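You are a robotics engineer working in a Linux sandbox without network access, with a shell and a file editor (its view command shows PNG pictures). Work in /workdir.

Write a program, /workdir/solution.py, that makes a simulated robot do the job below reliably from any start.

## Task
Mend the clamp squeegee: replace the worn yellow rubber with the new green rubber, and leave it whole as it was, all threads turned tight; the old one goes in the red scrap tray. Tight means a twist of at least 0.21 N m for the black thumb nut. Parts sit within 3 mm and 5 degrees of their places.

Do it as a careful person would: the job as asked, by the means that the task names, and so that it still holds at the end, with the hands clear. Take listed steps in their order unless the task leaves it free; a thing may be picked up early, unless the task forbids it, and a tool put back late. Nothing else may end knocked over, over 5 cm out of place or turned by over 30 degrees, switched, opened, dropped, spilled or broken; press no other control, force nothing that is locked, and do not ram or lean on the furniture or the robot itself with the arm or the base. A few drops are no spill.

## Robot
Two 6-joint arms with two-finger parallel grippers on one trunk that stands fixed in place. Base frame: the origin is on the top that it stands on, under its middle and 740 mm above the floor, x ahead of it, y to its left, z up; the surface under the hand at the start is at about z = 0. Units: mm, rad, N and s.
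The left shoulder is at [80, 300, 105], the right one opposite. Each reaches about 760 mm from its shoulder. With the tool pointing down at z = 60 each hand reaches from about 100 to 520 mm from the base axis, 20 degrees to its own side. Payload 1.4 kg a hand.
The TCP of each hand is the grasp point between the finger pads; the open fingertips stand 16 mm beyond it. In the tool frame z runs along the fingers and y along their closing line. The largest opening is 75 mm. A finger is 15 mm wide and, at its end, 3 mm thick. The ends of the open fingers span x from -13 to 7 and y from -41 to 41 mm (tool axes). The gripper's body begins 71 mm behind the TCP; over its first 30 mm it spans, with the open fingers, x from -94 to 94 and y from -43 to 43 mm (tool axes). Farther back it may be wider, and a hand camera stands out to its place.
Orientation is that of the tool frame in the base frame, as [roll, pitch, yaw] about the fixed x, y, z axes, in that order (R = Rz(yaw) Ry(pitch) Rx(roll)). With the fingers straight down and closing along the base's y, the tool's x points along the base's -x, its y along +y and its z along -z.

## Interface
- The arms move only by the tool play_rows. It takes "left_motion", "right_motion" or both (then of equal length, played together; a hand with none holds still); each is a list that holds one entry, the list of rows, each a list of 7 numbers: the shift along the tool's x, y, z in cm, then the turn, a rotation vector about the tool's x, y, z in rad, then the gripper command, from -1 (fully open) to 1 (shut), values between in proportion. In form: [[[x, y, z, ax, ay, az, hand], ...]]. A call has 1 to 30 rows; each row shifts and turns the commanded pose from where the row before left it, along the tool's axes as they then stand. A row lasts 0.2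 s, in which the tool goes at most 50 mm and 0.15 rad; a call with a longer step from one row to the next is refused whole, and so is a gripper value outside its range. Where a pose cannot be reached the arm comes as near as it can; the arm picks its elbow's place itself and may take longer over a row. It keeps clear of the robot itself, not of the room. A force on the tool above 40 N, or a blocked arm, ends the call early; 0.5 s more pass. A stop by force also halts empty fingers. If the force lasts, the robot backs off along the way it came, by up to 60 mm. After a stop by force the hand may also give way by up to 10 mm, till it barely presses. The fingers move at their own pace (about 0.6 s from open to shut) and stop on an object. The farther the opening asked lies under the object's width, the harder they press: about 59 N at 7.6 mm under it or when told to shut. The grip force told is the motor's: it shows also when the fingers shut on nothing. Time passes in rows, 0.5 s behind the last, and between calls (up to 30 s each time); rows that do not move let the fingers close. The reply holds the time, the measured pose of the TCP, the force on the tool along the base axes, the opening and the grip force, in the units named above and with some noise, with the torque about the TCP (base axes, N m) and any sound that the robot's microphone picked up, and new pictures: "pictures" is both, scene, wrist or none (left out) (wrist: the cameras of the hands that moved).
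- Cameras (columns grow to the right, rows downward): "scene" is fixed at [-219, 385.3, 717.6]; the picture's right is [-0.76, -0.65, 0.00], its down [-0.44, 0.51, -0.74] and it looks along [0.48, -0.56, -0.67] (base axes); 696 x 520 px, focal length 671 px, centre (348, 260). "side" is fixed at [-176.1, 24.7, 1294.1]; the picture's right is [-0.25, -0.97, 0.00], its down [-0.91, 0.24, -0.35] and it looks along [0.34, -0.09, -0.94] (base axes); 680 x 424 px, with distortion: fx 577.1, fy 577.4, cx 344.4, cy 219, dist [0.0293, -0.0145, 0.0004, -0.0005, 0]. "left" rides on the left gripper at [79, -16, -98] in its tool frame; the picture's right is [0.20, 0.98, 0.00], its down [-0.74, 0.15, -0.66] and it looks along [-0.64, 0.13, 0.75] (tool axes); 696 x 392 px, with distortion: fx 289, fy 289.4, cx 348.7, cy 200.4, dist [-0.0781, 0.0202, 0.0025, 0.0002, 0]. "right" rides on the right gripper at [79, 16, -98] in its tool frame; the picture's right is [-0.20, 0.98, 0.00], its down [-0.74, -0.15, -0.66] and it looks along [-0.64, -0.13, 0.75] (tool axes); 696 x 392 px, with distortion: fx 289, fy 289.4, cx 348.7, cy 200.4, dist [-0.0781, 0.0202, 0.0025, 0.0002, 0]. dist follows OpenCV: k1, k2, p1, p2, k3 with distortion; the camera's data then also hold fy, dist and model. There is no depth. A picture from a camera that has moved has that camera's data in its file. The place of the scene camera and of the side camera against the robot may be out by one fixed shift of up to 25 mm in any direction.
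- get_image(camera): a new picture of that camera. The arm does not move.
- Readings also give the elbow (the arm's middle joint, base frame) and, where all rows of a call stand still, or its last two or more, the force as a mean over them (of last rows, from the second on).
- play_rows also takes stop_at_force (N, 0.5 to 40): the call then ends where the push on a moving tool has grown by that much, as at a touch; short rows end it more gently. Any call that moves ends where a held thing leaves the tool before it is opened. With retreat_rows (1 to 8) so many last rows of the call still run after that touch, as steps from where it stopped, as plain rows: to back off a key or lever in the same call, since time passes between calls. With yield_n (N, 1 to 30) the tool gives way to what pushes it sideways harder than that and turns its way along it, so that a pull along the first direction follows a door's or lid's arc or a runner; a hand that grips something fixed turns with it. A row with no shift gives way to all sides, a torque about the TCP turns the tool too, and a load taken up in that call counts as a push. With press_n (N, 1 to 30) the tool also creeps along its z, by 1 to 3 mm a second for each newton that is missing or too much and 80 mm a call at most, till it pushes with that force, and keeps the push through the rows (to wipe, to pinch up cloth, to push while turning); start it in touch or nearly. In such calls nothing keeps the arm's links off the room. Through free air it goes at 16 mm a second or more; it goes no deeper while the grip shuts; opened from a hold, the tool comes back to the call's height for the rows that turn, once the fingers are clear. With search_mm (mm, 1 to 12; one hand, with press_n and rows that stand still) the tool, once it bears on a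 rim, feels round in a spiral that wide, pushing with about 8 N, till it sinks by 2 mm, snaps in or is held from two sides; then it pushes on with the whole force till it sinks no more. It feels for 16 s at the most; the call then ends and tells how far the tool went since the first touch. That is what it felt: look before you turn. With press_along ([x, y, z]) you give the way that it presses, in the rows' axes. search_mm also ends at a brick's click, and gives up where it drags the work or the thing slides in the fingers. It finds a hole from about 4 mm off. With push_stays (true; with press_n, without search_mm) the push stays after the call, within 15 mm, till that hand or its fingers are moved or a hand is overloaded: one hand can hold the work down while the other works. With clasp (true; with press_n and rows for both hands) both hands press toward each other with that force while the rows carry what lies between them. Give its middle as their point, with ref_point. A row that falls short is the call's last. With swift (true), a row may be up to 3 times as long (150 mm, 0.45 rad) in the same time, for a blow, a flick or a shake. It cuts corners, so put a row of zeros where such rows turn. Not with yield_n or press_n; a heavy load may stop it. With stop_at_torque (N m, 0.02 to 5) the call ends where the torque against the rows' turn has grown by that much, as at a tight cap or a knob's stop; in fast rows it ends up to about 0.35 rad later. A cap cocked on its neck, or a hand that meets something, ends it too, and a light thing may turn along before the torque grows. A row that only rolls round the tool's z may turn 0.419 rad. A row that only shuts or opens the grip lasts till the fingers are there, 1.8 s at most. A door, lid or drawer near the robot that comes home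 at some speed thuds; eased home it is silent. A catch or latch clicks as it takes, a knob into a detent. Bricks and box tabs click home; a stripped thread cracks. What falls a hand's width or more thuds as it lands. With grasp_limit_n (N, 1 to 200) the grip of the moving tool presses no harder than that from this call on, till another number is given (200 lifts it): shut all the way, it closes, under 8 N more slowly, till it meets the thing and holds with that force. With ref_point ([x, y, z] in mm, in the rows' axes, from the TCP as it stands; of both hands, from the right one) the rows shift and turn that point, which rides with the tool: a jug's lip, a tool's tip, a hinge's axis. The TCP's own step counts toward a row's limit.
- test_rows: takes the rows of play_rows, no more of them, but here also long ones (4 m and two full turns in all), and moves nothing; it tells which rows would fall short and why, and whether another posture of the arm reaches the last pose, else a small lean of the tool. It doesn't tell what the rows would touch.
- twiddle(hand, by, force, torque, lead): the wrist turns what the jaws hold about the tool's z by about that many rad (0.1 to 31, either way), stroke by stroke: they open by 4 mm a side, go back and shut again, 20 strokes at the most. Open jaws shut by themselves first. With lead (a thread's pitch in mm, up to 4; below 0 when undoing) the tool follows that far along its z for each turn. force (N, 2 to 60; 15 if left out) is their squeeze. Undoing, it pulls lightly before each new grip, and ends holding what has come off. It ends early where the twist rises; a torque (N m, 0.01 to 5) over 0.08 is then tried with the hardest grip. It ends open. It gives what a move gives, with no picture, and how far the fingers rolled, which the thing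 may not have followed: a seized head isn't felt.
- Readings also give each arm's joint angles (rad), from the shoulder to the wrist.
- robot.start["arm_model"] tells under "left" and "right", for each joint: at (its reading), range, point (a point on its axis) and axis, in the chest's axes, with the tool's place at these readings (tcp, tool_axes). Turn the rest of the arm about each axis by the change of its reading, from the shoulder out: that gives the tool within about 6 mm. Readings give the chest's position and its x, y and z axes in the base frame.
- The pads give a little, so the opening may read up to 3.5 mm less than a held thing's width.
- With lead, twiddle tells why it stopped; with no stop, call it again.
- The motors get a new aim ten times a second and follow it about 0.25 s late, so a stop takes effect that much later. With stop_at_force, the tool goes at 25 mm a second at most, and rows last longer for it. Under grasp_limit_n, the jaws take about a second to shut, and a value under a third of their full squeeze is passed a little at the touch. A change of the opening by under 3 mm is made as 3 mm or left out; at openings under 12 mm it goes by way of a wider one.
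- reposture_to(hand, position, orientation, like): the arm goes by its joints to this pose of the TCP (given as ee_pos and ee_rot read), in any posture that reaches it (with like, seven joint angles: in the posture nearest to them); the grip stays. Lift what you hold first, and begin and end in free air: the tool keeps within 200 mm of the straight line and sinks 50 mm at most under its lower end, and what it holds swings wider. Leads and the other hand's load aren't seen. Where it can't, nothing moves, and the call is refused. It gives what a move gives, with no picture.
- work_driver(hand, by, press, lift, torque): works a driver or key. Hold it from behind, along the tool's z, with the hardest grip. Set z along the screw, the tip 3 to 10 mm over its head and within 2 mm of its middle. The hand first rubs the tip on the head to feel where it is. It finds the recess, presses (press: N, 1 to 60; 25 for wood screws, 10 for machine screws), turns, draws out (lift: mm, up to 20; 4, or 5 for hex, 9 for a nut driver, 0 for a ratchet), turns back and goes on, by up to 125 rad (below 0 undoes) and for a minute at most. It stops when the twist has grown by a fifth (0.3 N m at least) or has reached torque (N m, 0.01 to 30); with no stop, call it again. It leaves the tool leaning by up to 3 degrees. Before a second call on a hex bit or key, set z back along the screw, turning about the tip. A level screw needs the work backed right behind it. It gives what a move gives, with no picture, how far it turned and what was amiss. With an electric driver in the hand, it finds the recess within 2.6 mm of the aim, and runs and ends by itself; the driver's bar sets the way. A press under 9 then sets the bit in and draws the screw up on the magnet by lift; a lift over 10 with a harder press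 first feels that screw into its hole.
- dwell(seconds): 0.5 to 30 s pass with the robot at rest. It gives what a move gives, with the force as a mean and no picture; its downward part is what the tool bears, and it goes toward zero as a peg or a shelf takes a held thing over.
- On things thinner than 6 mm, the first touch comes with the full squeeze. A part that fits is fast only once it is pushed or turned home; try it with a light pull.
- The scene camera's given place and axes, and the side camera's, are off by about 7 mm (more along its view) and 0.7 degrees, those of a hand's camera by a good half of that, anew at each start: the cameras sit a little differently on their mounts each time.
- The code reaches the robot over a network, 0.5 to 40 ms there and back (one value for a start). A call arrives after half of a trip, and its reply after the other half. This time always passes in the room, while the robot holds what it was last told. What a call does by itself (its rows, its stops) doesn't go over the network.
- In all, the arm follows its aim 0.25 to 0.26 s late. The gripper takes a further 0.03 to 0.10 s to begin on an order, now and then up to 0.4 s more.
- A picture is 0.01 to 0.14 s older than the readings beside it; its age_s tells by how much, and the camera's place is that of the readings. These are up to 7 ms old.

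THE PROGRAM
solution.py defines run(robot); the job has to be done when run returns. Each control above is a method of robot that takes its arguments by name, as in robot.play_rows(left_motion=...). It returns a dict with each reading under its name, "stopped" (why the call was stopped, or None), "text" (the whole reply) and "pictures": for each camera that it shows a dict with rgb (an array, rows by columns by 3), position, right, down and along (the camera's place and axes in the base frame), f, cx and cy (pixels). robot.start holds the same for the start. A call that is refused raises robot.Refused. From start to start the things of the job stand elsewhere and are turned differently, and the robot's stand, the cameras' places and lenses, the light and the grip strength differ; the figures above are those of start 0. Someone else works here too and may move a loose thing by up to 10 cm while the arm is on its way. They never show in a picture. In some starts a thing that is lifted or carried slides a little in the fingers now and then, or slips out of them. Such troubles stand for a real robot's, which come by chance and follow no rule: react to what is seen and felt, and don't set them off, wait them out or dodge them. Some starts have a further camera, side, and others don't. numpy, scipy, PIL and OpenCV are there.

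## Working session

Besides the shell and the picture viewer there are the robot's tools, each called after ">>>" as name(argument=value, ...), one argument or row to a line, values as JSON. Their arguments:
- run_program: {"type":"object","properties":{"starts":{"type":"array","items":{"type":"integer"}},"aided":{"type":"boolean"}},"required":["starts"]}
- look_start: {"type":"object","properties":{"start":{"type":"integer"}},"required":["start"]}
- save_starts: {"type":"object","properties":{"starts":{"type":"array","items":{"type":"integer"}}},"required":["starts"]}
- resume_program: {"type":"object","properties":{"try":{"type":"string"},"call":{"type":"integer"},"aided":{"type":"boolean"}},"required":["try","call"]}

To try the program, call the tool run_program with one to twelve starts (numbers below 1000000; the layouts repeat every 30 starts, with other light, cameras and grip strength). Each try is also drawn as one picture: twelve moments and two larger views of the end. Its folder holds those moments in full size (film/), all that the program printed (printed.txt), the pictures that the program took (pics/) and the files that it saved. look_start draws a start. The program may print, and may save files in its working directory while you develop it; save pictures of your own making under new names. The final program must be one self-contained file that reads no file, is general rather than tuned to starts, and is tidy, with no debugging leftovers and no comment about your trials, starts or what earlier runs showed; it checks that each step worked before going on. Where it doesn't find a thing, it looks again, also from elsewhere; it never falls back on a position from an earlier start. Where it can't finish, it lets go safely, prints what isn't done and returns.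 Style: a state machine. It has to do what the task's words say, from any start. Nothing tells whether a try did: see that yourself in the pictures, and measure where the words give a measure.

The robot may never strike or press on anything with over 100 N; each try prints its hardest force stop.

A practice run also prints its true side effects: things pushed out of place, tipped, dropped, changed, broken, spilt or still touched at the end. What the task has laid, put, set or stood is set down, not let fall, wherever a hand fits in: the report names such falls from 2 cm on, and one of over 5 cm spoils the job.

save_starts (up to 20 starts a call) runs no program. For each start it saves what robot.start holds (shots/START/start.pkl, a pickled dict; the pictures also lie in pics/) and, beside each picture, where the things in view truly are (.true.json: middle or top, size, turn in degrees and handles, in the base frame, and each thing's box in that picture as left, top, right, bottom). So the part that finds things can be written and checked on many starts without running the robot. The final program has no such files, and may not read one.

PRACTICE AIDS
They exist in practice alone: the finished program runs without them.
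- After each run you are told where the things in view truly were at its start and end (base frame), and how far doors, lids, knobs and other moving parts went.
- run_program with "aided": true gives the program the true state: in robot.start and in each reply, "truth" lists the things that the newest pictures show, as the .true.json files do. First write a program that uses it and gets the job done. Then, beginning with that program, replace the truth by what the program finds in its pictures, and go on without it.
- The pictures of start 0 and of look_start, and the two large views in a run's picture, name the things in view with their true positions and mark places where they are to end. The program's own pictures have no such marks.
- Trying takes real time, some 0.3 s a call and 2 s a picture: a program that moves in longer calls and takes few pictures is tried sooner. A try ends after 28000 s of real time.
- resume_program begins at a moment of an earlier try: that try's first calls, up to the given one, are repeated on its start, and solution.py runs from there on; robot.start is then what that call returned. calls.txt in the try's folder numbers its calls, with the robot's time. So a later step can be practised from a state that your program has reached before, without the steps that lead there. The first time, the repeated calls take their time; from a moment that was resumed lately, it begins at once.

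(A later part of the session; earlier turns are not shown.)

>>> run_program(
  starts=[94,95,96,97,98,99,100,101,102,103,104,105],
  aided=true,
)

```text
start 94: the program ran to its end; ended at 1131 s after 450 calls; force stops 0; side effects: none; picture: runs/028_start94/film.png
truly, at the start (base frame, mm): new green rubber middle [326.0, 153.0, 22.0], turned 0.0 degrees; clamp bar middle [345.0, -173.0, 32.0], turned -90.0 degrees; black thumb nut middle [345.0, -113.0, 46.0], turned -90.0 degrees; black thumb nut middle [344.0, -233.0, 46.0], turned -90.0 degrees; worn yellow rubber middle [335.0, -173.0, 21.0], turned -90.0 degrees; red scrap tray top [324.0, -442.0, 13.0], turned 0.0 degrees; squeegee handle middle [382.0, -173.0, 28.0], turned -90.0 degrees; squeegee board middle [325.0, -172.0, 9.0], turned -90.0 degrees; red scrap tray middle [324.0, -442.0, 20.0], turned 0.0 degrees; squeegee leaflet middle [599.0, -234.0, 133.0], turned -88.0 degrees
truly, at the end (base frame, mm): new green rubber middle [335.0, -173.0, 21.0], turned -91.0 degrees; clamp bar middle [346.0, -171.0, 32.0], turned -91.0 degrees; black thumb nut middle [346.0, -112.0, 46.0], turned 104.0 degrees; black thumb nut middle [344.0, -232.0, 46.0], turned 25.0 degrees; worn yellow rubber middle [325.0, -444.0, 18.0], turned 179.0 degrees; red scrap tray top [324.0, -443.0, 13.0], turned 0.0 degrees; squeegee handle middle [382.0, -173.0, 28.0], turned -91.0 degrees; squeegee board middle [325.0, -173.0, 9.0], turned -90.0 degrees; red scrap tray middle [324.0, -443.0, 20.0], turned 0.0 degrees; squeegee leaflet middle [599.0, -234.0, 133.0], turned -88.0 degrees
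c8 Setback (find the squeegee): the right hand does not see the squeegee on its board
c18 Setback (find the squeegee): the right hand does not see the squeegee on its board
c28 Setback (find the squeegee): the right hand does not see the squeegee on its board
c96 The DROP n0 16 20 (-58.8 -49.9 55.6 | -0.4 -0.9 35.8) ['blac(-1 59 46 y0 t0)', 'blac(-52 -49 17 y40 t0)']
c96 Setback (take off the right nut): the right arm the held thing left the tool
c177 The DROP n1 15 22 (-50.5 25.7 55.1 | -0.1 -0.8 60.6) ['blac(-48 31 21 y33 t42)', 'blac(-72 -44 17 y66 t0)']
c177 Setback (take off the left nut): the right arm the held thing left the tool
c199 The DROP bar 15 21 (-17.7 -124.8 65.3 | 0.2 -0.3 22.1) ['clam(-13 -117 33 y-66 t11)']
c199 Setback (lift off the clamp bar): the right arm the held thing left the tool
c234 The DROP new 16 22 (-88.9 182.9 50.5 | -0.2 -0.3 -68.5) ['new (-83 201 14 y26 t0)']
c234 Setback (put the new rubber on the studs): the left arm the held thing left the tool
c262 The DROP bar 5 8 (-13.2 -16.0 74.8 | -0.2 0.6 90.0) ['clam(-26 -15 31 y-1 t6)']
c262 Setback (put the clamp bar back): the right arm the held thing left the tool
c371 The left nut is tight at 0.35 N m.
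c440 The right nut is tight at 0.42 N m.
c450 The squeegee is mended.
c450 END DONE {'SURVEY': 3, 'UNDO_RIGHT_NUT': 1, 'UNDO_LEFT_NUT': 1, 'REMOVE_BAR': 1, 'FIT_NEW': 1, 'FIT_BAR': 1}

start 95: the program ran to its end; ended at 1450 s after 516 calls; force stops 0; side effects: none; picture: runs/028_start95/film.png
truly, at the start (base frame, mm): new green rubber middle [277.0, 157.0, 22.0], turned 3.0 degrees; clamp bar middle [312.0, -167.0, 32.0], turned -87.0 degrees; black thumb nut middle [310.0, -107.0, 46.0], turned -87.0 degrees; black thumb nut middle [315.0, -227.0, 46.0], turned -87.0 degrees; worn yellow rubber middle [302.0, -167.0, 21.0], turned -87.0 degrees; red scrap tray top [305.0, -437.0, 13.0], turned 3.0 degrees; squeegee handle middle [350.0, -165.0, 28.0], turned -87.0 degrees; red scrap tray middle [305.0, -437.0, 20.0], turned 3.0 degrees; squeegee board middle [292.0, -168.0, 9.0], turned -87.0 degrees; squeegee leaflet middle [554.0, -144.0, 133.0], turned -87.0 degrees
truly, at the end (base frame, mm): new green rubber middle [303.0, -167.0, 21.0], turned -88.0 degrees; clamp bar middle [313.0, -165.0, 32.0], turned -88.0 degrees; black thumb nut middle [310.0, -106.0, 46.0], turned -59.0 degrees; black thumb nut middle [314.0, -226.0, 46.0], turned 147.0 degrees; worn yellow rubber middle [306.0, -440.0, 18.0], turned -177.0 degrees; red scrap tray top [305.0, -438.0, 13.0], turned 3.0 degrees; squeegee handle middle [350.0, -164.0, 28.0], turned -88.0 degrees; red scrap tray middle [305.0, -438.0, 20.0], turned 3.0 degrees; squeegee board middle [292.0, -168.0, 9.0], turned -87.0 degrees; squeegee leaflet middle [554.0, -144.0, 133.0], turned -87.0 degrees
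c69 The DROP n0 5 20 (-18.9 -59.1 72.8 | -0.3 -0.1 85.3) ['blac(0 59 46 y0 t0)', 'blac(-59 -17 17 y262 t0)']
c69 Setback (take off the right nut): the right arm the held thing left the tool
c151 The DROP n1 16 22 (-54.3 22.2 55.0 | -0.4 -0.9 57.6) ['blac(-50 25 17 y45 t0)', 'blac(-70 -46 17 y-81 t0)']
c151 Setback (take off the left nut): the right arm the held thing left the tool
c173 The DROP bar 5 21 (-4.7 -42.9 73.9 | -0.3 -0.3 67.6) ['clam(-11 -34 32 y-22 t0)']
c173 Setback (lift off the clamp bar): the right arm the held thing left the tool
c197 The DROP old 14 28 (-16.7 -142.9 61.6 | -0.0 0.1 42.9) ['worn(-16 -124 38 y-43 t13)']
c197 Setback (lay the worn rubber in the scrap tray): the right arm the held thing left the tool
c222 The DROP new 16 22 (-87.5 183.5 50.3 | -0.1 -0.0 -68.9) ['new (-82 200 14 y26 t0)']
c222 Setback (put the new rubber on the studs): the left arm the held thing left the tool
c237 The DROP new 4 8 (-28.8 -19.6 73.6 | 1.7 0.3 90.3) ['new (-34 -18 26 y0 t10)']
c237 Setback (put the new rubber on the studs): the right arm the held thing left the tool
c264 The DROP bar 4 8 (-18.2 -20.6 70.9 | 0.2 0.4 89.8) ['clam(-28 -19 30 y-1 t12)']
c264 Setback (put the clamp bar back): the right arm the held thing left the tool
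c292 The DROP n0 4 9 (-38.1 -54.7 65.5 | 0.1 0.1 18.0) ['blac(-71 16 17 y81 t0)', 'blac(-46 -52 21 y-82 t44)']
c292 Setback (start the right nut): the right arm the held thing left the tool
c331 The DROP n1 7 10 (-17.7 46.3 72.5 | -0.0 -0.2 35.9) ['blac(-57 46 17 y-75 t180)', 'blac(-1 -60 51 y82 t0)']
c331 Setback (start the left nut): the right arm the held thing left the tool
c439 The left nut is tight at 0.36 N m.
c506 The right nut is tight at 0.39 N m.
c516 The squeegee is mended.
c516 END DONE {'UNDO_RIGHT_NUT': 1, 'UNDO_LEFT_NUT': 1, 'REMOVE_BAR': 1, 'SCRAP_OLD': 1, 'FIT_NEW': 2, 'FIT_BAR': 1, 'START_RIGHT_NUT': 1, 'START_LEFT_NUT': 1}

start 96: the program ran to its end; ended at 1237 s after 464 calls; force stops 0; side effects: none; picture: runs/028_start96/film.png
truly, at the start (base frame, mm): new green rubber middle [329.0, 148.0, 22.0], turned -7.0 degrees; clamp bar middle [311.0, -177.0, 32.0], turned -97.0 degrees; black thumb nut middle [318.0, -118.0, 46.0], turned -97.0 degrees; black thumb nut middle [304.0, -237.0, 46.0], turned -97.0 degrees; worn yellow rubber middle [301.0, -176.0, 21.0], turned -97.0 degrees; red scrap tray top [259.0, -443.0, 13.0], turned -7.0 degrees; squeegee handle middle [348.0, -182.0, 28.0], turned -97.0 degrees; squeegee leaflet middle [557.0, -212.0, 133.0], turned -93.0 degrees; squeegee board middle [291.0, -175.0, 9.0], turned -97.0 degrees; red scrap tray middle [259.0, -443.0, 20.0], turned -7.0 degrees
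truly, at the end (base frame, mm): new green rubber middle [302.0, -175.0, 21.0], turned -97.0 degrees; clamp bar middle [312.0, -176.0, 32.0], turned -97.0 degrees; black thumb nut middle [318.0, -117.0, 46.0], turned 65.0 degrees; black thumb nut middle [303.0, -236.0, 46.0], turned 6.0 degrees; worn yellow rubber middle [259.0, -444.0, 18.0], turned 173.0 degrees; red scrap tray top [259.0, -443.0, 13.0], turned -7.0 degrees; squeegee handle middle [348.0, -181.0, 28.0], turned -97.0 degrees; squeegee leaflet middle [557.0, -212.0, 133.0], turned -93.0 degrees; squeegee board middle [291.0, -175.0, 9.0], turned -97.0 degrees; red scrap tray middle [259.0, -443.0, 20.0], turned -7.0 degrees
c68 The DROP n0 7 20 (-28.2 -57.6 65.0 | 0.4 0.1 86.1) ['blac(-1 58 46 y0 t0)', 'blac(-64 -49 17 y252 t180)']
c68 Setback (take off the right nut): the right arm the held thing left the tool
c137 The DROP n1 17 21 (-60.6 16.7 55.8 | -0.5 -0.8 58.8) ['blac(-55 22 17 y41 t0)', 'blac(-64 -49 17 y252 t180)']
c137 Setback (take off the left nut): the right arm the held thing left the tool
c159 The DROP bar 12 21 (-12.8 -99.6 73.0 | 0.4 -0.9 35.8) ['clam(-10 -93 35 y-54 t12)']
c159 Setback (lift off the clamp bar): the right arm the held thing left the tool
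c181 Setback (lay the worn rubber in the scrap tray): the right arm stopped in row 16 (right hand): the held thing left the tool; the commanded pose is now the measured one
c194 The DROP old 5 17 (-21.4 -170.6 71.9 | -4.4 -3.4 32.2) ['worn(-16 -158 40 y-54 t4)']
c194 Setback (lay the worn rubber in the scrap tray): the right arm the held thing left the tool
c218 The DROP new 20 22 (-105.4 147.9 49.0 | -0.6 -0.4 -85.6) ['new (-101 166 14 y9 t0)']
c218 Setback (put the new rubber on the studs): the left arm the held thing left the tool
c246 The DROP bar 16 21 (-40.6 -63.8 50.8 | 0.2 -0.1 72.4) ['clam(-49 -63 26 y-18 t13)']
c246 Setback (put the clamp bar back): the right arm the held thing left the tool
c284 The DROP n0 6 9 (-21.8 -60.3 77.8 | -1.2 3.6 24.0) ['blac(-72 12 17 y91 t0)', 'blac(-84 -50 23 y170 t90)']
c284 Setback (start the right nut): the right arm the held thing left the tool
c290 Setback (start the right nut): the right arm fell short of its aim
c394 The left nut is tight at 0.36 N m.
c455 The right nut is tight at 0.37 N m.
c464 The squeegee is mended.
c464 END DONE {'UNDO_RIGHT_NUT': 1, 'UNDO_LEFT_NUT': 1, 'REMOVE_BAR': 1, 'SCRAP_OLD': 2, 'FIT_NEW': 1, 'FIT_BAR': 1, 'START_RIGHT_NUT': 2}

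start 97: the program ran to its end; ended at 1157 s after 447 calls; force stops 0; side effects: none; picture: runs/028_start97/film.png
truly, at the start (base frame, mm): new green rubber middle [310.0, 125.0, 22.0], turned -6.0 degrees; clamp bar middle [296.0, -200.0, 32.0], turned -96.0 degrees; black thumb nut middle [302.0, -140.0, 46.0], turned -96.0 degrees; black thumb nut middle [289.0, -260.0, 46.0], turned -96.0 degrees; worn yellow rubber middle [286.0, -199.0, 21.0], turned -96.0 degrees; red scrap tray top [248.0, -467.0, 13.0], turned -6.0 degrees; squeegee handle middle [333.0, -204.0, 28.0], turned -96.0 degrees; squeegee leaflet middle [549.0, -228.0, 133.0], turned -94.0 degrees; squeegee board middle [276.0, -198.0, 9.0], turned -96.0 degrees; red scrap tray middle [248.0, -467.0, 20.0], turned -6.0 degrees
truly, at the end (base frame, mm): new green rubber middle [287.0, -198.0, 21.0], turned -97.0 degrees; clamp bar middle [297.0, -198.0, 32.0], turned -97.0 degrees; black thumb nut middle [303.0, -139.0, 46.0], turned 37.0 degrees; black thumb nut middle [289.0, -259.0, 46.0], turned 55.0 degrees; worn yellow rubber middle [248.0, -467.0, 18.0], turned 174.0 degrees; red scrap tray top [247.0, -467.0, 13.0], turned -6.0 degrees; squeegee handle middle [333.0, -203.0, 28.0], turned -97.0 degrees; squeegee leaflet middle [549.0, -228.0, 133.0], turned -94.0 degrees; squeegee board middle [276.0, -198.0, 9.0], turned -96.0 degrees; red scrap tray middle [247.0, -467.0, 20.0], turned -6.0 degrees
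c66 The DROP n0 15 19 (-60.8 -51.9 56.3 | -0.5 -0.1 43.6) ['blac(-1 59 46 y0 t0)', 'blac(-54 -51 17 y45 t0)']
c66 Setback (take off the right nut): the right arm the held thing left the tool
c156 The DROP bar 1 21 (-2.5 -15.0 72.6 | 0.1 -0.1 85.2) ['clam(-2 -1 45 y-2 t7)']
c156 Setback (lift off the clamp bar): the right arm the held thing left the tool
c190 The DROP new 3 23 (-27.0 299.5 50.8 | -0.3 -0.1 -12.7) ['new (-28 309 22 y82 t0)']
c190 Setback (put the new rubber on the studs): the left arm the held thing left the tool
c229 The DROP bar 1 8 (-37.5 -36.7 56.3 | -0.3 0.4 89.9) ['clam(-45 -37 30 y0 t4)']
c229 Setback (put the clamp bar back): the right arm the held thing left the tool
c259 The DROP n0 3 9 (-46.8 -52.1 65.8 | -0.2 0.4 28.3) ['blac(-70 13 17 y26 t0)', 'blac(-52 -48 17 y76 t0)']
c259 Setback (start the right nut): the right arm the held thing left the tool
c289 The DROP n1 6 10 (-25.2 41.5 74.0 | -0.1 -0.0 41.1) ['blac(-31 38 34 y27 t0)', 'blac(-2 -62 51 y-6 t0)']
c289 Setback (start the left nut): the right arm the held thing left the tool
c374 The left nut is tight at 0.49 N m.
c437 The right nut is tight at 0.37 N m.
c447 The squeegee is mended.
c447 END DONE {'UNDO_RIGHT_NUT': 1, 'REMOVE_BAR': 1, 'FIT_NEW': 1, 'FIT_BAR': 1, 'START_RIGHT_NUT': 1, 'START_LEFT_NUT': 1}

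start 98: the program ran to its end; ended at 1246 s after 468 calls; force stops 0; side effects: none; picture: runs/028_start98/film.png
truly, at the start (base frame, mm): new green rubber middle [331.0, 189.0, 22.0], turned 2.0 degrees; clamp bar middle [363.0, -135.0, 32.0], turned -88.0 degrees; black thumb nut middle [361.0, -75.0, 46.0], turned -88.0 degrees; black thumb nut middle [365.0, -195.0, 46.0], turned -88.0 degrees; worn yellow rubber middle [353.0, -135.0, 21.0], turned -88.0 degrees; red scrap tray top [353.0, -405.0, 13.0], turned 2.0 degrees; red scrap tray middle [353.0, -405.0, 20.0], turned 2.0 degrees; squeegee handle middle [401.0, -133.0, 28.0], turned -88.0 degrees; squeegee board middle [343.0, -135.0, 9.0], turned -88.0 degrees; squeegee leaflet middle [608.0, -150.0, 133.0], turned -85.0 degrees
truly, at the end (base frame, mm): new green rubber middle [354.0, -134.0, 21.0], turned -88.0 degrees; clamp bar middle [363.0, -134.0, 32.0], turned -88.0 degrees; black thumb nut middle [361.0, -73.0, 46.0], turned -134.0 degrees; black thumb nut middle [364.0, -193.0, 46.0], turned 110.0 degrees; worn yellow rubber middle [353.0, -406.0, 18.0], turned -178.0 degrees; red scrap tray top [353.0, -405.0, 13.0], turned 2.0 degrees; red scrap tray middle [353.0, -405.0, 20.0], turned 2.0 degrees; squeegee handle middle [400.0, -132.0, 28.0], turned -88.0 degrees; squeegee board middle [343.0, -135.0, 9.0], turned -88.0 degrees; squeegee leaflet middle [608.0, -150.0, 133.0], turned -85.0 degrees
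c69 The DROP n0 14 20 (-52.9 -53.5 55.7 | -0.5 -0.5 47.4) ['blac(-1 60 46 y0 t0)', 'blac(-49 -52 20 y41 t34)']
c69 Setback (take off the right nut): the right arm the held thing left the tool
c155 Setback (lift off the clamp bar): the right arm stopped in row 11 (right hand): the held thing left the tool; the commanded pose is now the measured one
c167 The DROP bar 19 21 (-23.1 -157.5 55.0 | -0.2 -0.2 4.3) ['clam(-16 -147 15 y-81 t0)']
c167 Setback (lift off the clamp bar): the right arm the held thing left the tool
c200 Setback (put the new rubber on the studs): the right arm stopped in row 5 (right hand): the held thing left the tool; the commanded pose is now the measured one
c228 The DROP bar 12 20 (-34.7 -81.0 72.9 | -0.6 -0.2 58.8) ['clam(-43 -82 27 y-26 t12)']
c228 Setback (put the clamp bar back): the right arm the held thing left the tool
c281 The DROP n1 7 10 (-17.6 47.2 75.4 | -0.3 -0.8 34.3) ['blac(-66 43 17 y-17 t180)', 'blac(-1 -60 51 y33 t0)']
c281 Setback (start the left nut): the right arm the held thing left the tool
c288 Setback (start the left nut): the left nut is not where it was
c294 Setback (start the left nut): the left nut is not where it was
c395 The left nut is tight at 0.40 N m.
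c459 The right nut is tight at 0.38 N m.
c468 The squeegee is mended.
c468 END DONE {'UNDO_RIGHT_NUT': 1, 'REMOVE_BAR': 2, 'FIT_NEW': 1, 'FIT_BAR': 1, 'START_LEFT_NUT': 3}

start 99: the program ran to its end; ended at 1468 s after 428 calls; force stops 0; side effects: none; picture: runs/028_start99/film.png
truly, at the start (base frame, mm): new green rubber middle [291.0, 209.0, 22.0], turned 4.0 degrees; clamp bar middle [334.0, -114.0, 32.0], turned -86.0 degrees; black thumb nut middle [330.0, -54.0, 46.0], turned -86.0 degrees; black thumb nut middle [338.0, -174.0, 46.0], turned -86.0 degrees; worn yellow rubber middle [324.0, -115.0, 21.0], turned -86.0 degrees; red scrap tray top [333.0, -385.0, 13.0], turned 4.0 degrees; red scrap tray middle [333.0, -385.0, 20.0], turned 4.0 degrees; squeegee handle middle [371.0, -111.0, 28.0], turned -86.0 degrees; squeegee board middle [314.0, -116.0, 9.0], turned -86.0 degrees; squeegee leaflet middle [578.0, -2.0, 133.0], turned -90.0 degrees
truly, at the end (base frame, mm): new green rubber middle [323.0, -115.0, 22.0], turned -86.0 degrees; clamp bar middle [333.0, -113.0, 32.0], turned -86.0 degrees; black thumb nut middle [246.0, -25.0, 17.0], turned -22.0 degrees; black thumb nut middle [238.0, -186.0, 17.0], turned -43.0 degrees; worn yellow rubber middle [334.0, -386.0, 18.0], turned -176.0 degrees; red scrap tray top [333.0, -385.0, 13.0], turned 4.0 degrees; red scrap tray middle [333.0, -385.0, 20.0], turned 4.0 degrees; squeegee handle middle [371.0, -111.0, 28.0], turned -86.0 degrees; squeegee board middle [314.0, -116.0, 9.0], turned -86.0 degrees; squeegee leaflet middle [578.0, -2.0, 133.0], turned -90.0 degrees
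c67 The DROP n0 5 20 (-17.1 -59.2 75.9 | -0.4 -0.7 92.4) ['blac(-1 59 46 y0 t0)', 'blac(-55 -61 17 y262 t180)']
c67 Setback (take off the right nut): the right arm the held thing left the tool
c74 Setback (take off the right nut): the right nut is not where it was
c152 The DROP n1 17 22 (-58.5 20.8 57.5 | -0.0 -0.2 57.3) ['blac(-54 26 17 y35 t0)', 'blac(-71 -35 17 y-7 t180)']
c152 Setback (take off the left nut): the right arm the held thing left the tool
c174 The DROP bar 5 21 (-5.5 -44.4 74.1 | 0.0 -0.6 67.4) ['clam(-11 -33 32 y-24 t0)']
c174 Setback (lift off the clamp bar): the right arm the held thing left the tool
c197 The DROP old 18 28 (-21.4 -184.1 64.2 | -0.1 0.4 29.7) ['worn(-16 -169 39 y-57 t4)']
c197 Setback (lay the worn rubber in the scrap tray): the right arm the held thing left the tool
c223 The DROP new 19 21 (-98.1 240.9 47.4 | -0.6 -0.5 -68.7) ['new (-86 262 14 y34 t0)']
c223 Setback (put the new rubber on the studs): the left arm the held thing left the tool
c275 Setback (start the right nut): the right nut is hemmed in
c279 Setback (start the right nut): the right nut is not where it was
c289 The DROP n0 3 18 (-68.8 -35.3 79.1 | -0.4 23.9 110.0) ['blac(-83 95 17 y64 t0)', 'blac(-69 -33 17 y-8 t180)']
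c289 Setback (start the right nut): the right arm the held thing left the tool
c306 Setback (start the right nut): the right nut is not where it was
c336 Setback (start the right nut): the right nut is askew in the fingers
c367 Setback (start the right nut): the right nut is askew in the fingers
c381 Setback (start the right nut): the right nut is askew in the fingers
c393 Setback (start the right nut): the right nut is askew in the fingers
c417 Setback (start the right nut): the right nut is askew in the fingers
c428 Not done: start the right nut; start the left nut; tighten the left nut; tighten the right nut; check the mended squeegee
c428 END FAILED {'UNDO_RIGHT_NUT': 2, 'UNDO_LEFT_NUT': 1, 'REMOVE_BAR': 1, 'SCRAP_OLD': 1, 'FIT_NEW': 1, 'START_RIGHT_NUT': 9}

start 100: the program ran to its end; ended at 1202 s after 462 calls; force stops 0; side effects: none; picture: runs/028_start100/film.png
truly, at the start (base frame, mm): new green rubber middle [260.0, 222.0, 22.0], turned 5.0 degrees; clamp bar middle [305.0, -100.0, 32.0], turned -85.0 degrees; black thumb nut middle [301.0, -40.0, 46.0], turned -85.0 degrees; black thumb nut middle [310.0, -160.0, 46.0], turned -85.0 degrees; worn yellow rubber middle [295.0, -101.0, 21.0], turned -85.0 degrees; red scrap tray top [307.0, -371.0, 13.0], turned 5.0 degrees; red scrap tray middle [307.0, -371.0, 20.0], turned 5.0 degrees; squeegee handle middle [343.0, -97.0, 28.0], turned -85.0 degrees; squeegee board middle [285.0, -102.0, 9.0], turned -85.0 degrees; squeegee leaflet middle [556.0, -84.0, 133.0], turned -88.0 degrees
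truly, at the end (base frame, mm): new green rubber middle [296.0, -101.0, 21.0], turned -86.0 degrees; clamp bar middle [306.0, -99.0, 32.0], turned -86.0 degrees; black thumb nut middle [301.0, -40.0, 46.0], turned -19.0 degrees; black thumb nut middle [309.0, -160.0, 46.0], turned 42.0 degrees; worn yellow rubber middle [307.0, -372.0, 18.0], turned -176.0 degrees; red scrap tray top [307.0, -371.0, 13.0], turned 5.0 degrees; red scrap tray middle [307.0, -371.0, 20.0], turned 5.0 degrees; squeegee handle middle [343.0, -97.0, 28.0], turned -86.0 degrees; squeegee board middle [285.0, -102.0, 9.0], turned -85.0 degrees; squeegee leaflet middle [556.0, -84.0, 133.0], turned -88.0 degrees
c151 The DROP bar 13 21 (-16.0 -108.6 74.3 | -0.3 -0.2 31.0) ['clam(-16 -96 33 y-54 t10)']
c151 Setback (lift off the clamp bar): the right arm the held thing left the tool
c174 The DROP old 16 29 (-16.0 -158.3 64.1 | 0.1 0.1 38.1) ['worn(-15 -145 40 y-49 t3)']
c174 Setback (lay the worn rubber in the scrap tray): the right arm the held thing left the tool
c198 The DROP new 10 22 (-60.5 235.0 47.7 | -0.4 0.1 -43.3) ['new (-57 250 14 y51 t0)']
c198 Setback (put the new rubber on the studs): the left arm the held thing left the tool
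c221 The DROP new 18 20 (-60.3 -30.4 52.6 | -0.0 -0.7 90.1) ['new (-49 -16 24 y0 t25)']
c221 Setback (put the new rubber on the studs): the right arm the held thing left the tool
c246 The DROP bar 4 8 (-17.9 -18.9 73.5 | 0.4 -0.5 90.4) ['clam(-46 -18 23 y0 t45)']
c246 Setback (put the clamp bar back): the right arm the held thing left the tool
c289 The DROP n0 4 10 (-44.6 -55.1 65.8 | -0.1 0.2 27.2) ['blac(-76 13 17 y15 t0)', 'blac(-53 -52 17 y36 t0)']
c289 Setback (start the right nut): the right arm the held thing left the tool
c393 The left nut is tight at 0.36 N m.
c453 The right nut is tight at 0.39 N m.
c462 The squeegee is mended.
c462 END DONE {'REMOVE_BAR': 1, 'SCRAP_OLD': 1, 'FIT_NEW': 2, 'FIT_BAR': 1, 'START_RIGHT_NUT': 1}

start 101: the program ran to its end; ended at 828 s after 272 calls; force stops 0; side effects: none; picture: runs/028_start101/film.png
truly, at the start (base frame, mm): new green rubber middle [311.0, 245.0, 22.0], turned 6.0 degrees; clamp bar middle [366.0, -76.0, 32.0], turned -84.0 degrees; black thumb nut middle [359.0, -16.0, 46.0], turned -84.0 degrees; black thumb nut middle [372.0, -136.0, 46.0], turned -84.0 degrees; worn yellow rubber middle [356.0, -77.0, 21.0], turned -84.0 degrees; red scrap tray top [374.0, -347.0, 13.0], turned 6.0 degrees; red scrap tray middle [374.0, -347.0, 20.0], turned 6.0 degrees; squeegee handle middle [403.0, -72.0, 28.0], turned -84.0 degrees; squeegee board middle [346.0, -78.0, 9.0], turned -84.0 degrees; squeegee leaflet middle [616.0, -77.0, 133.0], turned -87.0 degrees
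truly, at the end (base frame, mm): new green rubber middle [270.0, 151.0, 14.0], turned -40.0 degrees; clamp bar middle [363.0, -243.0, 15.0], turned -174.0 degrees; black thumb nut middle [295.0, -60.0, 17.0], turned 134.0 degrees; black thumb nut middle [310.0, -136.0, 17.0], turned -162.0 degrees; worn yellow rubber middle [375.0, -348.0, 18.0], turned -174.0 degrees; red scrap tray top [374.0, -347.0, 13.0], turned 6.0 degrees; squeegee board middle [346.0, -78.0, 9.0], turned -84.0 degrees; squeegee handle middle [402.0, -73.0, 28.0], turned -84.0 degrees; red scrap tray middle [374.0, -347.0, 20.0], turned 6.0 degrees; squeegee leaflet middle [616.0, -77.0, 133.0], turned -87.0 degrees
c74 The DROP n0 8 20 (-28.4 -57.5 68.2 | -0.3 -0.3 81.4) ['blac(-1 59 46 y0 t0)', 'blac(-62 -54 17 y-78 t180)']
c74 Setback (take off the right nut): the right arm the held thing left the tool
c152 The DROP n1 13 22 (-41.4 27.3 54.4 | -0.4 -0.2 75.6) ['blac(-50 29 23 y-4 t90)', 'blac(-62 -54 17 y-78 t180)']
c152 Setback (take off the left nut): the right arm the held thing left the tool
c165 Setback (take off the left nut): the left nut is not in the fingers
c172 Setback (take off the left nut): the right arm fell short of its aim
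c175 Setback (take off the left nut): the right arm fell short of its aim
c177 Setback (take off the left nut): the right arm fell short of its aim
c179 Setback (take off the left nut): the right arm fell short of its aim
c182 Setback (take off the left nut): the right arm fell short of its aim
c205 The DROP bar 6 21 (-6.2 -52.3 75.1 | 0.3 -0.5 63.0) ['clam(-11 -41 32 y-22 t0)']
c205 Setback (lift off the clamp bar): the right arm the held thing left the tool
c229 The DROP old 10 28 (-16.5 -104.6 75.0 | 0.5 -0.3 56.5) ['worn(-14 -91 45 y-31 t11)']
c229 Setback (lay the worn rubber in the scrap tray): the right arm the held thing left the tool
c253 The DROP new 12 23 (-74.2 224.8 48.3 | 0.4 0.1 -49.9) ['new (-72 236 14 y44 t0)']
c253 Setback (put the new rubber on the studs): the left arm the held thing left the tool
c261 Setback (put the new rubber on the studs): the right arm fell short of its aim
c262 Setback (empty the hands): the right arm fell short of its aim
c263 Setback (empty the hands): the right arm fell short of its aim
c264 Setback (empty the hands): the right arm fell short of its aim
c265 Setback (empty the hands): the right arm fell short of its aim
c266 Setback (empty the hands): the right arm fell short of its aim
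c267 Setback (empty the hands): the right arm fell short of its aim
c268 Setback (empty the hands): the right arm fell short of its aim
c269 Setback (let go and report): the right arm fell short of its aim
c270 Setback (let go and report): the right arm fell short of its aim
c271 Setback (let go and report): the right arm fell short of its aim
c272 Not done: put the new rubber on the studs; put the clamp bar back; start the right nut; start the left nut; tighten the left nut; tighten the right nut; check the mended squeegee
c272 END FAILED {'UNDO_RIGHT_NUT': 1, 'UNDO_LEFT_NUT': 7, 'REMOVE_BAR': 1, 'SCRAP_OLD': 1, 'FIT_NEW': 9}

start 102: the program ran to its end; ended at 1423 s after 513 calls; force stops 0; side effects: none; picture: runs/028_start102/film.png
truly, at the start (base frame, mm): new green rubber middle [262.0, 221.0, 22.0], turned 6.0 degrees; clamp bar middle [314.0, -101.0, 32.0], turned -84.0 degrees; black thumb nut middle [308.0, -41.0, 46.0], turned -84.0 degrees; black thumb nut middle [320.0, -161.0, 46.0], turned -84.0 degrees; worn yellow rubber middle [304.0, -102.0, 21.0], turned -84.0 degrees; red scrap tray top [320.0, -372.0, 13.0], turned 6.0 degrees; red scrap tray middle [320.0, -372.0, 20.0], turned 6.0 degrees; squeegee handle middle [351.0, -97.0, 28.0], turned -84.0 degrees; squeegee board middle [294.0, -103.0, 9.0], turned -84.0 degrees; squeegee leaflet middle [576.0, -57.0, 133.0], turned -85.0 degrees
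truly, at the end (base frame, mm): new green rubber middle [304.0, -102.0, 21.0], turned -85.0 degrees; clamp bar middle [313.0, -102.0, 32.0], turned -85.0 degrees; black thumb nut middle [309.0, -41.0, 46.0], turned 109.0 degrees; black thumb nut middle [319.0, -160.0, 46.0], turned -22.0 degrees; worn yellow rubber middle [319.0, -373.0, 18.0], turned -174.0 degrees; red scrap tray top [320.0, -372.0, 13.0], turned 6.0 degrees; red scrap tray middle [320.0, -372.0, 20.0], turned 6.0 degrees; squeegee handle middle [351.0, -97.0, 28.0], turned -85.0 degrees; squeegee board middle [294.0, -103.0, 9.0], turned -84.0 degrees; squeegee leaflet middle [576.0, -57.0, 133.0], turned -85.0 degrees
c137 The DROP n1 4 22 (-10.6 51.6 75.9 | -0.5 -0.5 115.9) ['blac(31 31 34 y5 t136)', 'blac(-70 -47 17 y25 t0)']
c137 Setback (take off the left nut): the right arm the held thing left the tool
c159 Setback (lift off the clamp bar): the right arm stopped in row 13 (right hand): the held thing left the tool; the commanded pose is now the measured one
c185 The DROP old 1 29 (-13.7 -15.2 74.3 | 0.5 0.4 86.2) ['worn(-10 0 22 y0 t0)']
c185 Setback (lay the worn rubber in the scrap tray): the right arm the held thing left the tool
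c209 The DROP new 4 23 (-35.4 291.1 48.8 | -0.2 0.3 -16.9) ['new (-32 301 21 y77 t9)']
c209 Setback (put the new rubber on the studs): the left arm the held thing left the tool
c233 The DROP new 6 21 (-104.1 86.3 52.7 | 0.2 -0.2 89.9) ['new (-108 103 14 y0 t0)']
c233 Setback (put the new rubber on the studs): the right arm the held thing left the tool
c260 The DROP bar 18 21 (-44.1 -52.1 49.3 | 0.5 -0.3 81.3) ['clam(-54 -51 24 y-8 t162)']
c260 Setback (put the clamp bar back): the right arm the held thing left the tool
c297 The DROP n0 1 10 (-76.4 -51.4 49.9 | -0.1 -0.2 27.5) ['blac(-72 28 17 y81 t180)', 'blac(-82 -45 17 y18 t0)']
c297 Setback (start the right nut): the right arm the held thing left the tool
c324 The DROP n1 20 43 (-71.6 13.4 81.0 | 0.0 -4.8 -5.6) ['blac(-53 12 17 y156 t180)', 'blac(-1 -61 51 y-93 t0)']
c324 Setback (start the left nut): the right arm the held thing left the tool
c348 Setback (start the left nut): the left nut is hemmed in
c440 The left nut is tight at 0.35 N m.
c504 The right nut is tight at 0.38 N m.
c513 The squeegee is mended.
c513 END DONE {'UNDO_LEFT_NUT': 1, 'REMOVE_BAR': 1, 'SCRAP_OLD': 1, 'FIT_NEW': 2, 'FIT_BAR': 1, 'START_RIGHT_NUT': 1, 'START_LEFT_NUT': 2}

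start 103: the program ran to its end; ended at 943 s after 392 calls; force stops 0; side effects: none; picture: runs/028_start103/film.png
truly, at the start (base frame, mm): new green rubber middle [323.0, 200.0, 22.0], turned -3.0 degrees; clamp bar middle [328.0, -125.0, 32.0], turned -93.0 degrees; black thumb nut middle [331.0, -65.0, 46.0], turned -93.0 degrees; black thumb nut middle [325.0, -185.0, 46.0], turned -93.0 degrees; worn yellow rubber middle [318.0, -125.0, 21.0], turned -93.0 degrees; red scrap tray top [295.0, -394.0, 13.0], turned -3.0 degrees; red scrap tray middle [295.0, -394.0, 20.0], turned -3.0 degrees; squeegee handle middle [365.0, -127.0, 28.0], turned -93.0 degrees; squeegee leaflet middle [585.0, -182.0, 133.0], turned -89.0 degrees; squeegee board middle [308.0, -124.0, 9.0], turned -93.0 degrees
truly, at the end (base frame, mm): new green rubber middle [318.0, -125.0, 21.0], turned -93.0 degrees; clamp bar middle [328.0, -126.0, 32.0], turned -93.0 degrees; black thumb nut middle [331.0, -65.0, 46.0], turned -11.0 degrees; black thumb nut middle [324.0, -185.0, 46.0], turned -13.0 degrees; worn yellow rubber middle [294.0, -395.0, 18.0], turned 177.0 degrees; red scrap tray top [295.0, -394.0, 13.0], turned -3.0 degrees; red scrap tray middle [295.0, -394.0, 20.0], turned -3.0 degrees; squeegee handle middle [365.0, -127.0, 28.0], turned -93.0 degrees; squeegee leaflet middle [585.0, -182.0, 133.0], turned -89.0 degrees; squeegee board middle [308.0, -124.0, 9.0], turned -93.0 degrees
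c144 The DROP bar 13 21 (-14.8 -108.4 74.4 | -0.1 -1.0 31.7) ['clam(-15 -98 33 y-54 t10)']
c144 Setback (lift off the clamp bar): the right arm the held thing left the tool
c181 The DROP new 6 22 (-42.7 272.3 48.3 | -0.3 -0.0 -25.7) ['new (-45 281 19 y68 t12)']
c181 Setback (put the new rubber on the studs): the left arm the held thing left the tool
c317 The left nut is tight at 0.39 N m.
c383 The right nut is tight at 0.39 N m.
c392 The squeegee is mended.
c392 END DONE {'REMOVE_BAR': 1, 'FIT_NEW': 1}

start 104: the program ran to its end; ended at 1370 s after 490 calls; force stops 0; side effects: none; picture: runs/028_start104/film.png
truly, at the start (base frame, mm): new green rubber middle [307.0, 221.0, 22.0], turned 2.0 degrees; clamp bar middle [338.0, -103.0, 32.0], turned -88.0 degrees; black thumb nut middle [336.0, -43.0, 46.0], turned -88.0 degrees; black thumb nut middle [340.0, -163.0, 46.0], turned -88.0 degrees; worn yellow rubber middle [328.0, -104.0, 21.0], turned -88.0 degrees; red scrap tray top [328.0, -374.0, 13.0], turned 2.0 degrees; red scrap tray middle [328.0, -374.0, 20.0], turned 2.0 degrees; squeegee handle middle [376.0, -102.0, 28.0], turned -88.0 degrees; squeegee board middle [318.0, -104.0, 9.0], turned -88.0 degrees; squeegee leaflet middle [587.0, -125.0, 133.0], turned -88.0 degrees
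truly, at the end (base frame, mm): new green rubber middle [328.0, -104.0, 21.0], turned -89.0 degrees; clamp bar middle [338.0, -103.0, 32.0], turned -89.0 degrees; black thumb nut middle [336.0, -43.0, 46.0], turned -122.0 degrees; black thumb nut middle [340.0, -163.0, 46.0], turned -109.0 degrees; worn yellow rubber middle [328.0, -376.0, 18.0], turned -178.0 degrees; red scrap tray top [328.0, -374.0, 13.0], turned 2.0 degrees; red scrap tray middle [328.0, -374.0, 20.0], turned 2.0 degrees; squeegee handle middle [376.0, -102.0, 28.0], turned -89.0 degrees; squeegee board middle [318.0, -104.0, 9.0], turned -88.0 degrees; squeegee leaflet middle [587.0, -125.0, 133.0], turned -88.0 degrees
c66 The DROP n0 4 22 (-12.5 -61.7 73.8 | -0.3 0.2 101.4) ['blac(0 59 46 y0 t0)', 'blac(-57 -72 17 y-63 t180)']
c66 Setback (take off the right nut): the right arm the held thing left the tool
c148 The DROP n1 12 22 (-42.5 31.3 57.0 | 0.2 -0.1 83.2) ['blac(-72 39 17 y-57 t180)', 'blac(-79 -53 23 y-89 t90)']
c148 Setback (take off the left nut): the right arm the held thing left the tool
c161 The DROP bar 15 21 (-16.3 -125.4 66.7 | -0.3 -0.8 22.7) ['clam(-14 -113 33 y-63 t11)']
c161 Setback (lift off the clamp bar): the right arm the held thing left the tool
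c206 Setback (put the new rubber on the studs): the right arm stopped in row 5 (right hand): the held thing left the tool; the commanded pose is now the measured one
c221 The DROP new 6 9 (-20.7 -15.4 72.9 | 0.1 0.5 90.2) ['new (-28 -12 19 y0 t11)']
c221 Setback (put the new rubber on the studs): the right arm the held thing left the tool
c246 The DROP bar 1 21 (-24.3 -159.8 50.6 | 0.2 -0.3 4.3) ['clam(-19 -165 15 y-90 t0)']
c246 Setback (put the clamp bar back): the right arm the held thing left the tool
c272 The DROP n0 18 20 (-71.1 -54.9 72.1 | -0.2 -42.7 88.5) ['blac(-72 39 17 y-57 t180)', 'blac(-73 -50 17 y-75 t0)']
c272 Setback (start the right nut): the right arm the held thing left the tool
c300 The DROP n1 7 20 (-70.3 27.8 80.4 | -0.1 5.1 89.0) ['blac(-73 43 17 y-57 t180)', 'blac(-1 -61 51 y185 t0)']
c300 Setback (start the left nut): the right arm the held thing left the tool
c309 Setback (start the left nut): the left nut is not where it was
c416 The left nut is tight at 0.35 N m.
c481 The right nut is tight at 0.36 N m.
c490 The squeegee is mended.
c490 END DONE {'UNDO_RIGHT_NUT': 1, 'UNDO_LEFT_NUT': 1, 'REMOVE_BAR': 1, 'FIT_NEW': 2, 'FIT_BAR': 1, 'START_RIGHT_NUT': 1, 'START_LEFT_NUT': 2}

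start 105: the program ran to its end; ended at 1019 s after 419 calls; force stops 0; side effects: none; picture: runs/028_start105/film.png
truly, at the start (base frame, mm): new green rubber middle [302.0, 222.0, 22.0], turned 5.0 degrees; clamp bar middle [348.0, -100.0, 32.0], turned -85.0 degrees; black thumb nut middle [343.0, -40.0, 46.0], turned -85.0 degrees; black thumb nut middle [353.0, -160.0, 46.0], turned -85.0 degrees; worn yellow rubber middle [338.0, -101.0, 21.0], turned -85.0 degrees; red scrap tray top [351.0, -371.0, 13.0], turned 5.0 degrees; red scrap tray middle [351.0, -371.0, 20.0], turned 5.0 degrees; squeegee handle middle [386.0, -97.0, 28.0], turned -85.0 degrees; squeegee board middle [328.0, -102.0, 9.0], turned -85.0 degrees; squeegee leaflet middle [599.0, -101.0, 133.0], turned -90.0 degrees
truly, at the end (base frame, mm): new green rubber middle [338.0, -99.0, 21.0], turned -86.0 degrees; clamp bar middle [348.0, -100.0, 32.0], turned -86.0 degrees; black thumb nut middle [344.0, -39.0, 46.0], turned 86.0 degrees; black thumb nut middle [352.0, -159.0, 46.0], turned -18.0 degrees; worn yellow rubber middle [351.0, -372.0, 18.0], turned -176.0 degrees; red scrap tray top [351.0, -371.0, 13.0], turned 5.0 degrees; red scrap tray middle [351.0, -371.0, 20.0], turned 5.0 degrees; squeegee handle middle [386.0, -96.0, 28.0], turned -86.0 degrees; squeegee board middle [328.0, -102.0, 9.0], turned -85.0 degrees; squeegee leaflet middle [599.0, -101.0, 133.0], turned -90.0 degrees
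c150 The DROP bar 16 21 (-20.3 -132.2 66.2 | 0.2 -0.4 17.7) ['clam(-17 -120 33 y-67 t10)']
c150 Setback (lift off the clamp bar): the right arm the held thing left the tool
c246 The DROP n1 5 10 (-34.5 37.1 67.1 | 0.2 -0.4 39.6) ['blac(-46 34 21 y12 t45)', 'blac(-1 -61 51 y-84 t0)']
c246 Setback (start the left nut): the right arm the held thing left the tool
c341 The left nut is tight at 0.35 N m.
c410 The right nut is tight at 0.41 N m.
c419 The squeegee is mended.
c419 END DONE {'REMOVE_BAR': 1, 'START_LEFT_NUT': 1}
```

```bash
cd /workdir/dev && head -50 ../runs/028_start94/log.txt | cut -c1-220; ls ../runs/028_start94/pics | head -50
```

```text
===== SURVEY call 0
4 c1 l survey/find_board (-75.7 210.2 126.2 | -0.0 0.2 -63.1) d (-0.5 -0.5 1.2 | -0.0 0.2 -0.1) F [-0.6  0.8 -0.8] Mz -0.02 w 75.0 0.0  
  #0 (-61.3 217.1 125.3 | 1.4 3.0 -64.0) B:0.99 H:0.70 old:0.70 new:0.67 bar:0.75 n1:1.00 s6 
     T new (-19 326 22 y90 t0) clam(0 0 32 y0 t0) blac(0 60 46 y0 t0) blac(-1 -60 46 y0 t0) worn(-10 0 21 y0 t0) sque(37 0 28 y0 t0) red (-21 -269 20 y90 t0)
7 c2 l withdraw/travel (41.6 476.7 112.9 | 1.6 3.0 2.3) d (0.1 2.1 -0.5 | -0.1 -0.2 0.1) F [-1.1  0.5 -0.8] Mz -0.02 w 75.0 0.0  
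10 c3 r survey/find_board (-45.6 1.6 125.0 | 0.0 0.2 28.8) d (0.2 1.7 0.0 | 0.0 0.2 0.1) F [1.5 0.5 0.5] Mz 0.03 w 75.0 0.1  
12 c4 r survey/find_board (-72.1 -193.6 128.7 | -0.3 0.4 -0.4) d (-2.1 -3.6 -1.3 | -0.3 0.4 -0.4) F [-1.1  0.7  0. ] Mz 0.0 w 75.0 0.1  
16 c5 r survey/find_board (-110.1 61.9 135.0 | 0.4 -0.4 57.4) d (1.6 1.1 0.0 | 0.4 -0.4 0.1) F [-0.3  0.4 -0.4] Mz 0.01 w 75.0 0.2  
18 c6 r survey/find_board (-42.8 -2.5 125.7 | -0.6 -0.3 28.4) d (0.7 -3.2 0.7 | -0.6 -0.3 -0.3) F [-0.7 -0.9 -1. ] Mz 0.03 w 75.0 0.1  
20 c7 r survey/find_board (-71.9 -189.7 131.7 | 0.1 0.2 -0.1) d (-1.9 0.3 1.7 | 0.1 0.2 -0.1) F [ 0.8 -0.7  0.4] Mz -0.03 w 75.0 0.1  
24 c8 r survey/find_board (-111.6 62.5 134.9 | 0.0 -0.1 57.5) d (1.2 2.7 -0.1 | 0.0 -0.1 0.2) F [-0.1 -0.8 -0.3] Mz 0.0 w 75.0 0.0  
Setback (find the squeegee): the right hand does not see the squeegee on its board
===== RECOVER call 8
27 c9 r empty_hand/open_and_rise (-109.6 60.6 133.9 | -0.2 -0.1 57.5) d (-0.5 -2.7 -1.0 | -0.2 0.0 -0.0) F [-0.1 -0.4  0.9] Mz 0.01 w 75.0 0.0  
===== SURVEY call 9
29 c10 r withdraw/travel (44.5 -130.5 121.5 | 0.3 1.9 -0.2) d (-0.3 -0.3 1.3 | 0.1 0.1 -0.0) F [-2.1 -0.2 -0.8] Mz 0.02 w 75.0 0.0  
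33 c11 l survey/find_board (-75.3 208.5 125.7 | 0.1 -0.1 -63.1) d (1.2 -1.0 0.7 | 0.1 -0.1 -0.1) F [-0.8  1.  -0.3] Mz -0.04 w 75.0 0.1  
  #1 (-50.0 219.0 125.0 | 1.1 2.8 -67.0) B:0.99 H:0.72 old:0.75 new:0.92 bar:0.87 n1:1.00 s3 
     T new (-19 326 22 y90 t0) clam(0 0 32 y0 t0) blac(0 60 46 y0 t0) blac(-1 -60 46 y0 t0) worn(-10 0 21 y0 t0) sque(37 0 28 y0 t0) red (-21 -269 20 y90 t0)
36 c12 l withdraw/travel (41.6 474.8 112.5 | 1.6 3.1 2.6) d (-0.2 0.4 -1.1 | 0.0 -0.1 0.4) F [-2.4 -0.4 -0.5] Mz 0.01 w 75.0 0.1  
39 c13 r survey/find_board (-45.9 0.4 124.4 | -0.1 -0.1 28.7) d (-0.6 0.8 -0.6 | -0.1 -0.1 0.0) F [0.7 0.4 0.8] Mz 0.0 w 75.0 0.0  
42 c14 r survey/find_board (-69.5 -190.7 130.4 | -0.3 0.2 0.1) d (0.5 -0.7 0.4 | -0.3 0.2 0.1) F [-0.3  0.   0.3] Mz -0.03 w 75.0 0.1  
45 c15 r survey/find_board (-109.9 62.1 135.8 | 0.5 -0.1 57.6) d (1.8 1.0 0.8 | 0.5 -0.1 0.3) F [ 0.3 -0.7  0.3] Mz -0.01 w 75.0 0.2  
47 c16 r survey/find_board (-43.6 -3.8 125.0 | -0.5 -0.1 28.1) d (-0.6 -4.0 0.0 | -0.5 -0.1 -0.5) F [ 0.4  0.  -1.2] Mz 0.0 w 75.0 0.1  
50 c17 r survey/find_board (-71.0 -188.5 130.5 | -0.0 -0.5 0.0) d (-1.0 1.5 0.5 | -0.0 -0.5 0.0) F [ 1.4 -0.6  0.7] Mz -0.01 w 75.0 0.0  
53 c18 r survey/find_board (-111.3 59.4 134.7 | 0.6 0.2 57.2) d (-1.2 0.8 -0.3 | 0.6 0.2 -0.1) F [0.8 0.3 0. ] Mz -0.01 w 75.0 0.1  
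Setback (find the squeegee): the right hand does not see the squeegee on its board
===== RECOVER call 18
56 c19 r empty_hand/open_and_rise (-109.5 59.5 134.8 | 0.4 0.0 57.3) d (1.1 -1.5 0.1 | -0.2 -0.2 0.1) F [-0.2  0.1  0.1] Mz -0.02 w 75.0 0.1  
===== SURVEY call 19
58 c20 r withdraw/travel (45.5 -131.1 119.4 | -0.3 1.8 -0.6) d (0.7 -0.9 -0.8 | -0.5 0.1 -0.4) F [-0.8  0.8 -0.5] Mz 0.03 w 75.0 0.0  
62 c21 l survey/find_board (-75.8 209.1 126.1 | -0.0 0.1 -63.5) d (0.4 -1.1 1.1 | -0.0 0.1 -0.5) F [ 0.9 -0.6 -0.4] Mz 0.01 w 75.0 0.1  
  #2 (-50.3 219.9 125.5 | 1.0 3.1 -67.3) B:0.99 H:0.67 old:0.81 new:0.84 bar:0.89 n1:1.00 s2 
     T new (-19 326 22 y90 t0) clam(0 0 32 y0 t0) blac(0 60 46 y0 t0) blac(-1 -60 46 y0 t0) worn(-10 0 21 y0 t0) sque(37 0 28 y0 t0) red (-21 -269 20 y90 t0)
66 c22 l withdraw/travel (39.8 477.0 111.9 | 1.4 3.5 2.6) d (-1.4 2.5 -1.9 | -0.3 0.1 0.3) F [-0.5 -0.1 -0.3] Mz 0.0 w 75.0 0.0  
68 c23 r survey/find_board (-47.8 0.9 126.7 | 0.6 -0.1 28.9) d (-2.0 2.1 1.7 | 0.6 -0.1 0.2) F [ 0.7  0.9 -0.5] Mz -0.01 w 75.0 0.1  
71 c24 r survey/find_board (-72.2 -193.2 130.8 | -0.4 0.1 0.2) d (-2.2 -3.2 0.8 | -0.4 0.1 0.2) F [-1.5 -0.3 -0.1] Mz 0.04 w 75.0 0.0  
74 c25 r survey/find_board (-107.0 61.0 136.2 | 0.3 -0.2 57.4) d (2.4 -2.0 1.2 | 0.3 -0.2 0.1) F [-0.7 -0.6 -0.4] Mz -0.01 w 75.0 0.0  
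76 c26 r survey/find_board (-44.1 -2.4 126.0 | -0.5 -0.3 28.3) d (-0.4 -2.5 1.0 | -0.5 -0.3 -0.4) F [-1.8 -2.  -0.8] Mz 0.01 w 75.0 0.0  
79 c27 r survey/find_board (-74.2 -189.5 130.7 | 0.2 0.1 -0.2) d (-4.2 0.5 0.7 | 0.2 0.1 -0.2) F [ 0.3 -0.8  0.3] Mz 0.0 w 75.0 0.0  
82 c28 r survey/find_board (-112.6 60.7 133.9 | -0.1 0.1 57.5) d (-0.8 2.6 -1.1 | -0.1 0.1 0.2) F [-0.7 -0.6 -0.9] Mz -0.03 w 75.0 0.0  
Setback (find the squeegee): the right hand does not see the squeegee on its board
===== RECOVER call 28
85 c29 r empty_hand/open_and_rise (-110.2 61.0 133.4 | -0.2 0.2 57.6) d (1.5 -1.9 -0.5 | -0.1 0.1 0.1) F [ 0.  -0.8 -0.6] Mz 0.0 w 75.0 0.1  
===== SURVEY call 29
88 c30 r withdraw/travel (45.5 -130.8 120.8 | 0.3 1.7 -0.5) d (0.7 -0.6 0.6 | 0.1 -0.1 -0.3) F [-0.7 -0.7 -0.6] Mz -0.03 w 75.0 0.1  
91 c31 l survey/find_board (-75.7 209.0 124.9 | -0.1 0.3 -63.3) d (0.6 -1.0 -0.1 | -0.1 0.3 -0.3) F [-1.8  1.9 -0.8] Mz 0.04 w 75.0 0.1  
  #3 (-50.6 218.8 124.6 | 1.0 3.1 -67.1) B:0.99 H:0.67 old:0.86 new:0.68 bar:0.91 n1:1.00 s2 
     T new (-19 326 22 y90 t0) clam(0 0 32 y0 t0) blac(0 60 46 y0 t0) blac(-1 -60 46 y0 t0) worn(-10 0 21 y0 t0) sque(37 0 28 y0 t0) red (-21 -269 20 y90 t0)
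95 c32 l withdraw/travel (39.2 475.8 113.1 | 1.6 2.8 2.7) d (0.3 0.8 -0.9 | -0.0 -0.3 0.4) F [-0.8  0.1 -1.2] Mz 0.01 w 75.0 0.0  
000_left.json
000_left.png
000_right.json
000_right.png
000_scene.json
000_scene.png
000_side.json
000_side.png
001_left.json
001_left.png
004_right.json
004_right.png
005_right.json
005_right.png
007_right.json
007_right.png
008_right.json
008_right.png
010_right.json
010_right.png
011_right.json
011_right.png
016_left.json
016_left.png
019_right.json
019_right.png
020_right.json
020_right.png
022_right.json
022_right.png
023_right.json
023_right.png
025_right.json
025_right.png
026_right.json
026_right.png
031_left.json
031_left.png
034_right.json
034_right.png
035_right.json
035_right.png
037_right.json
037_right.png
038_right.json
038_right.png
040_right.json
040_right.png
041_right.json
041_right.png
```

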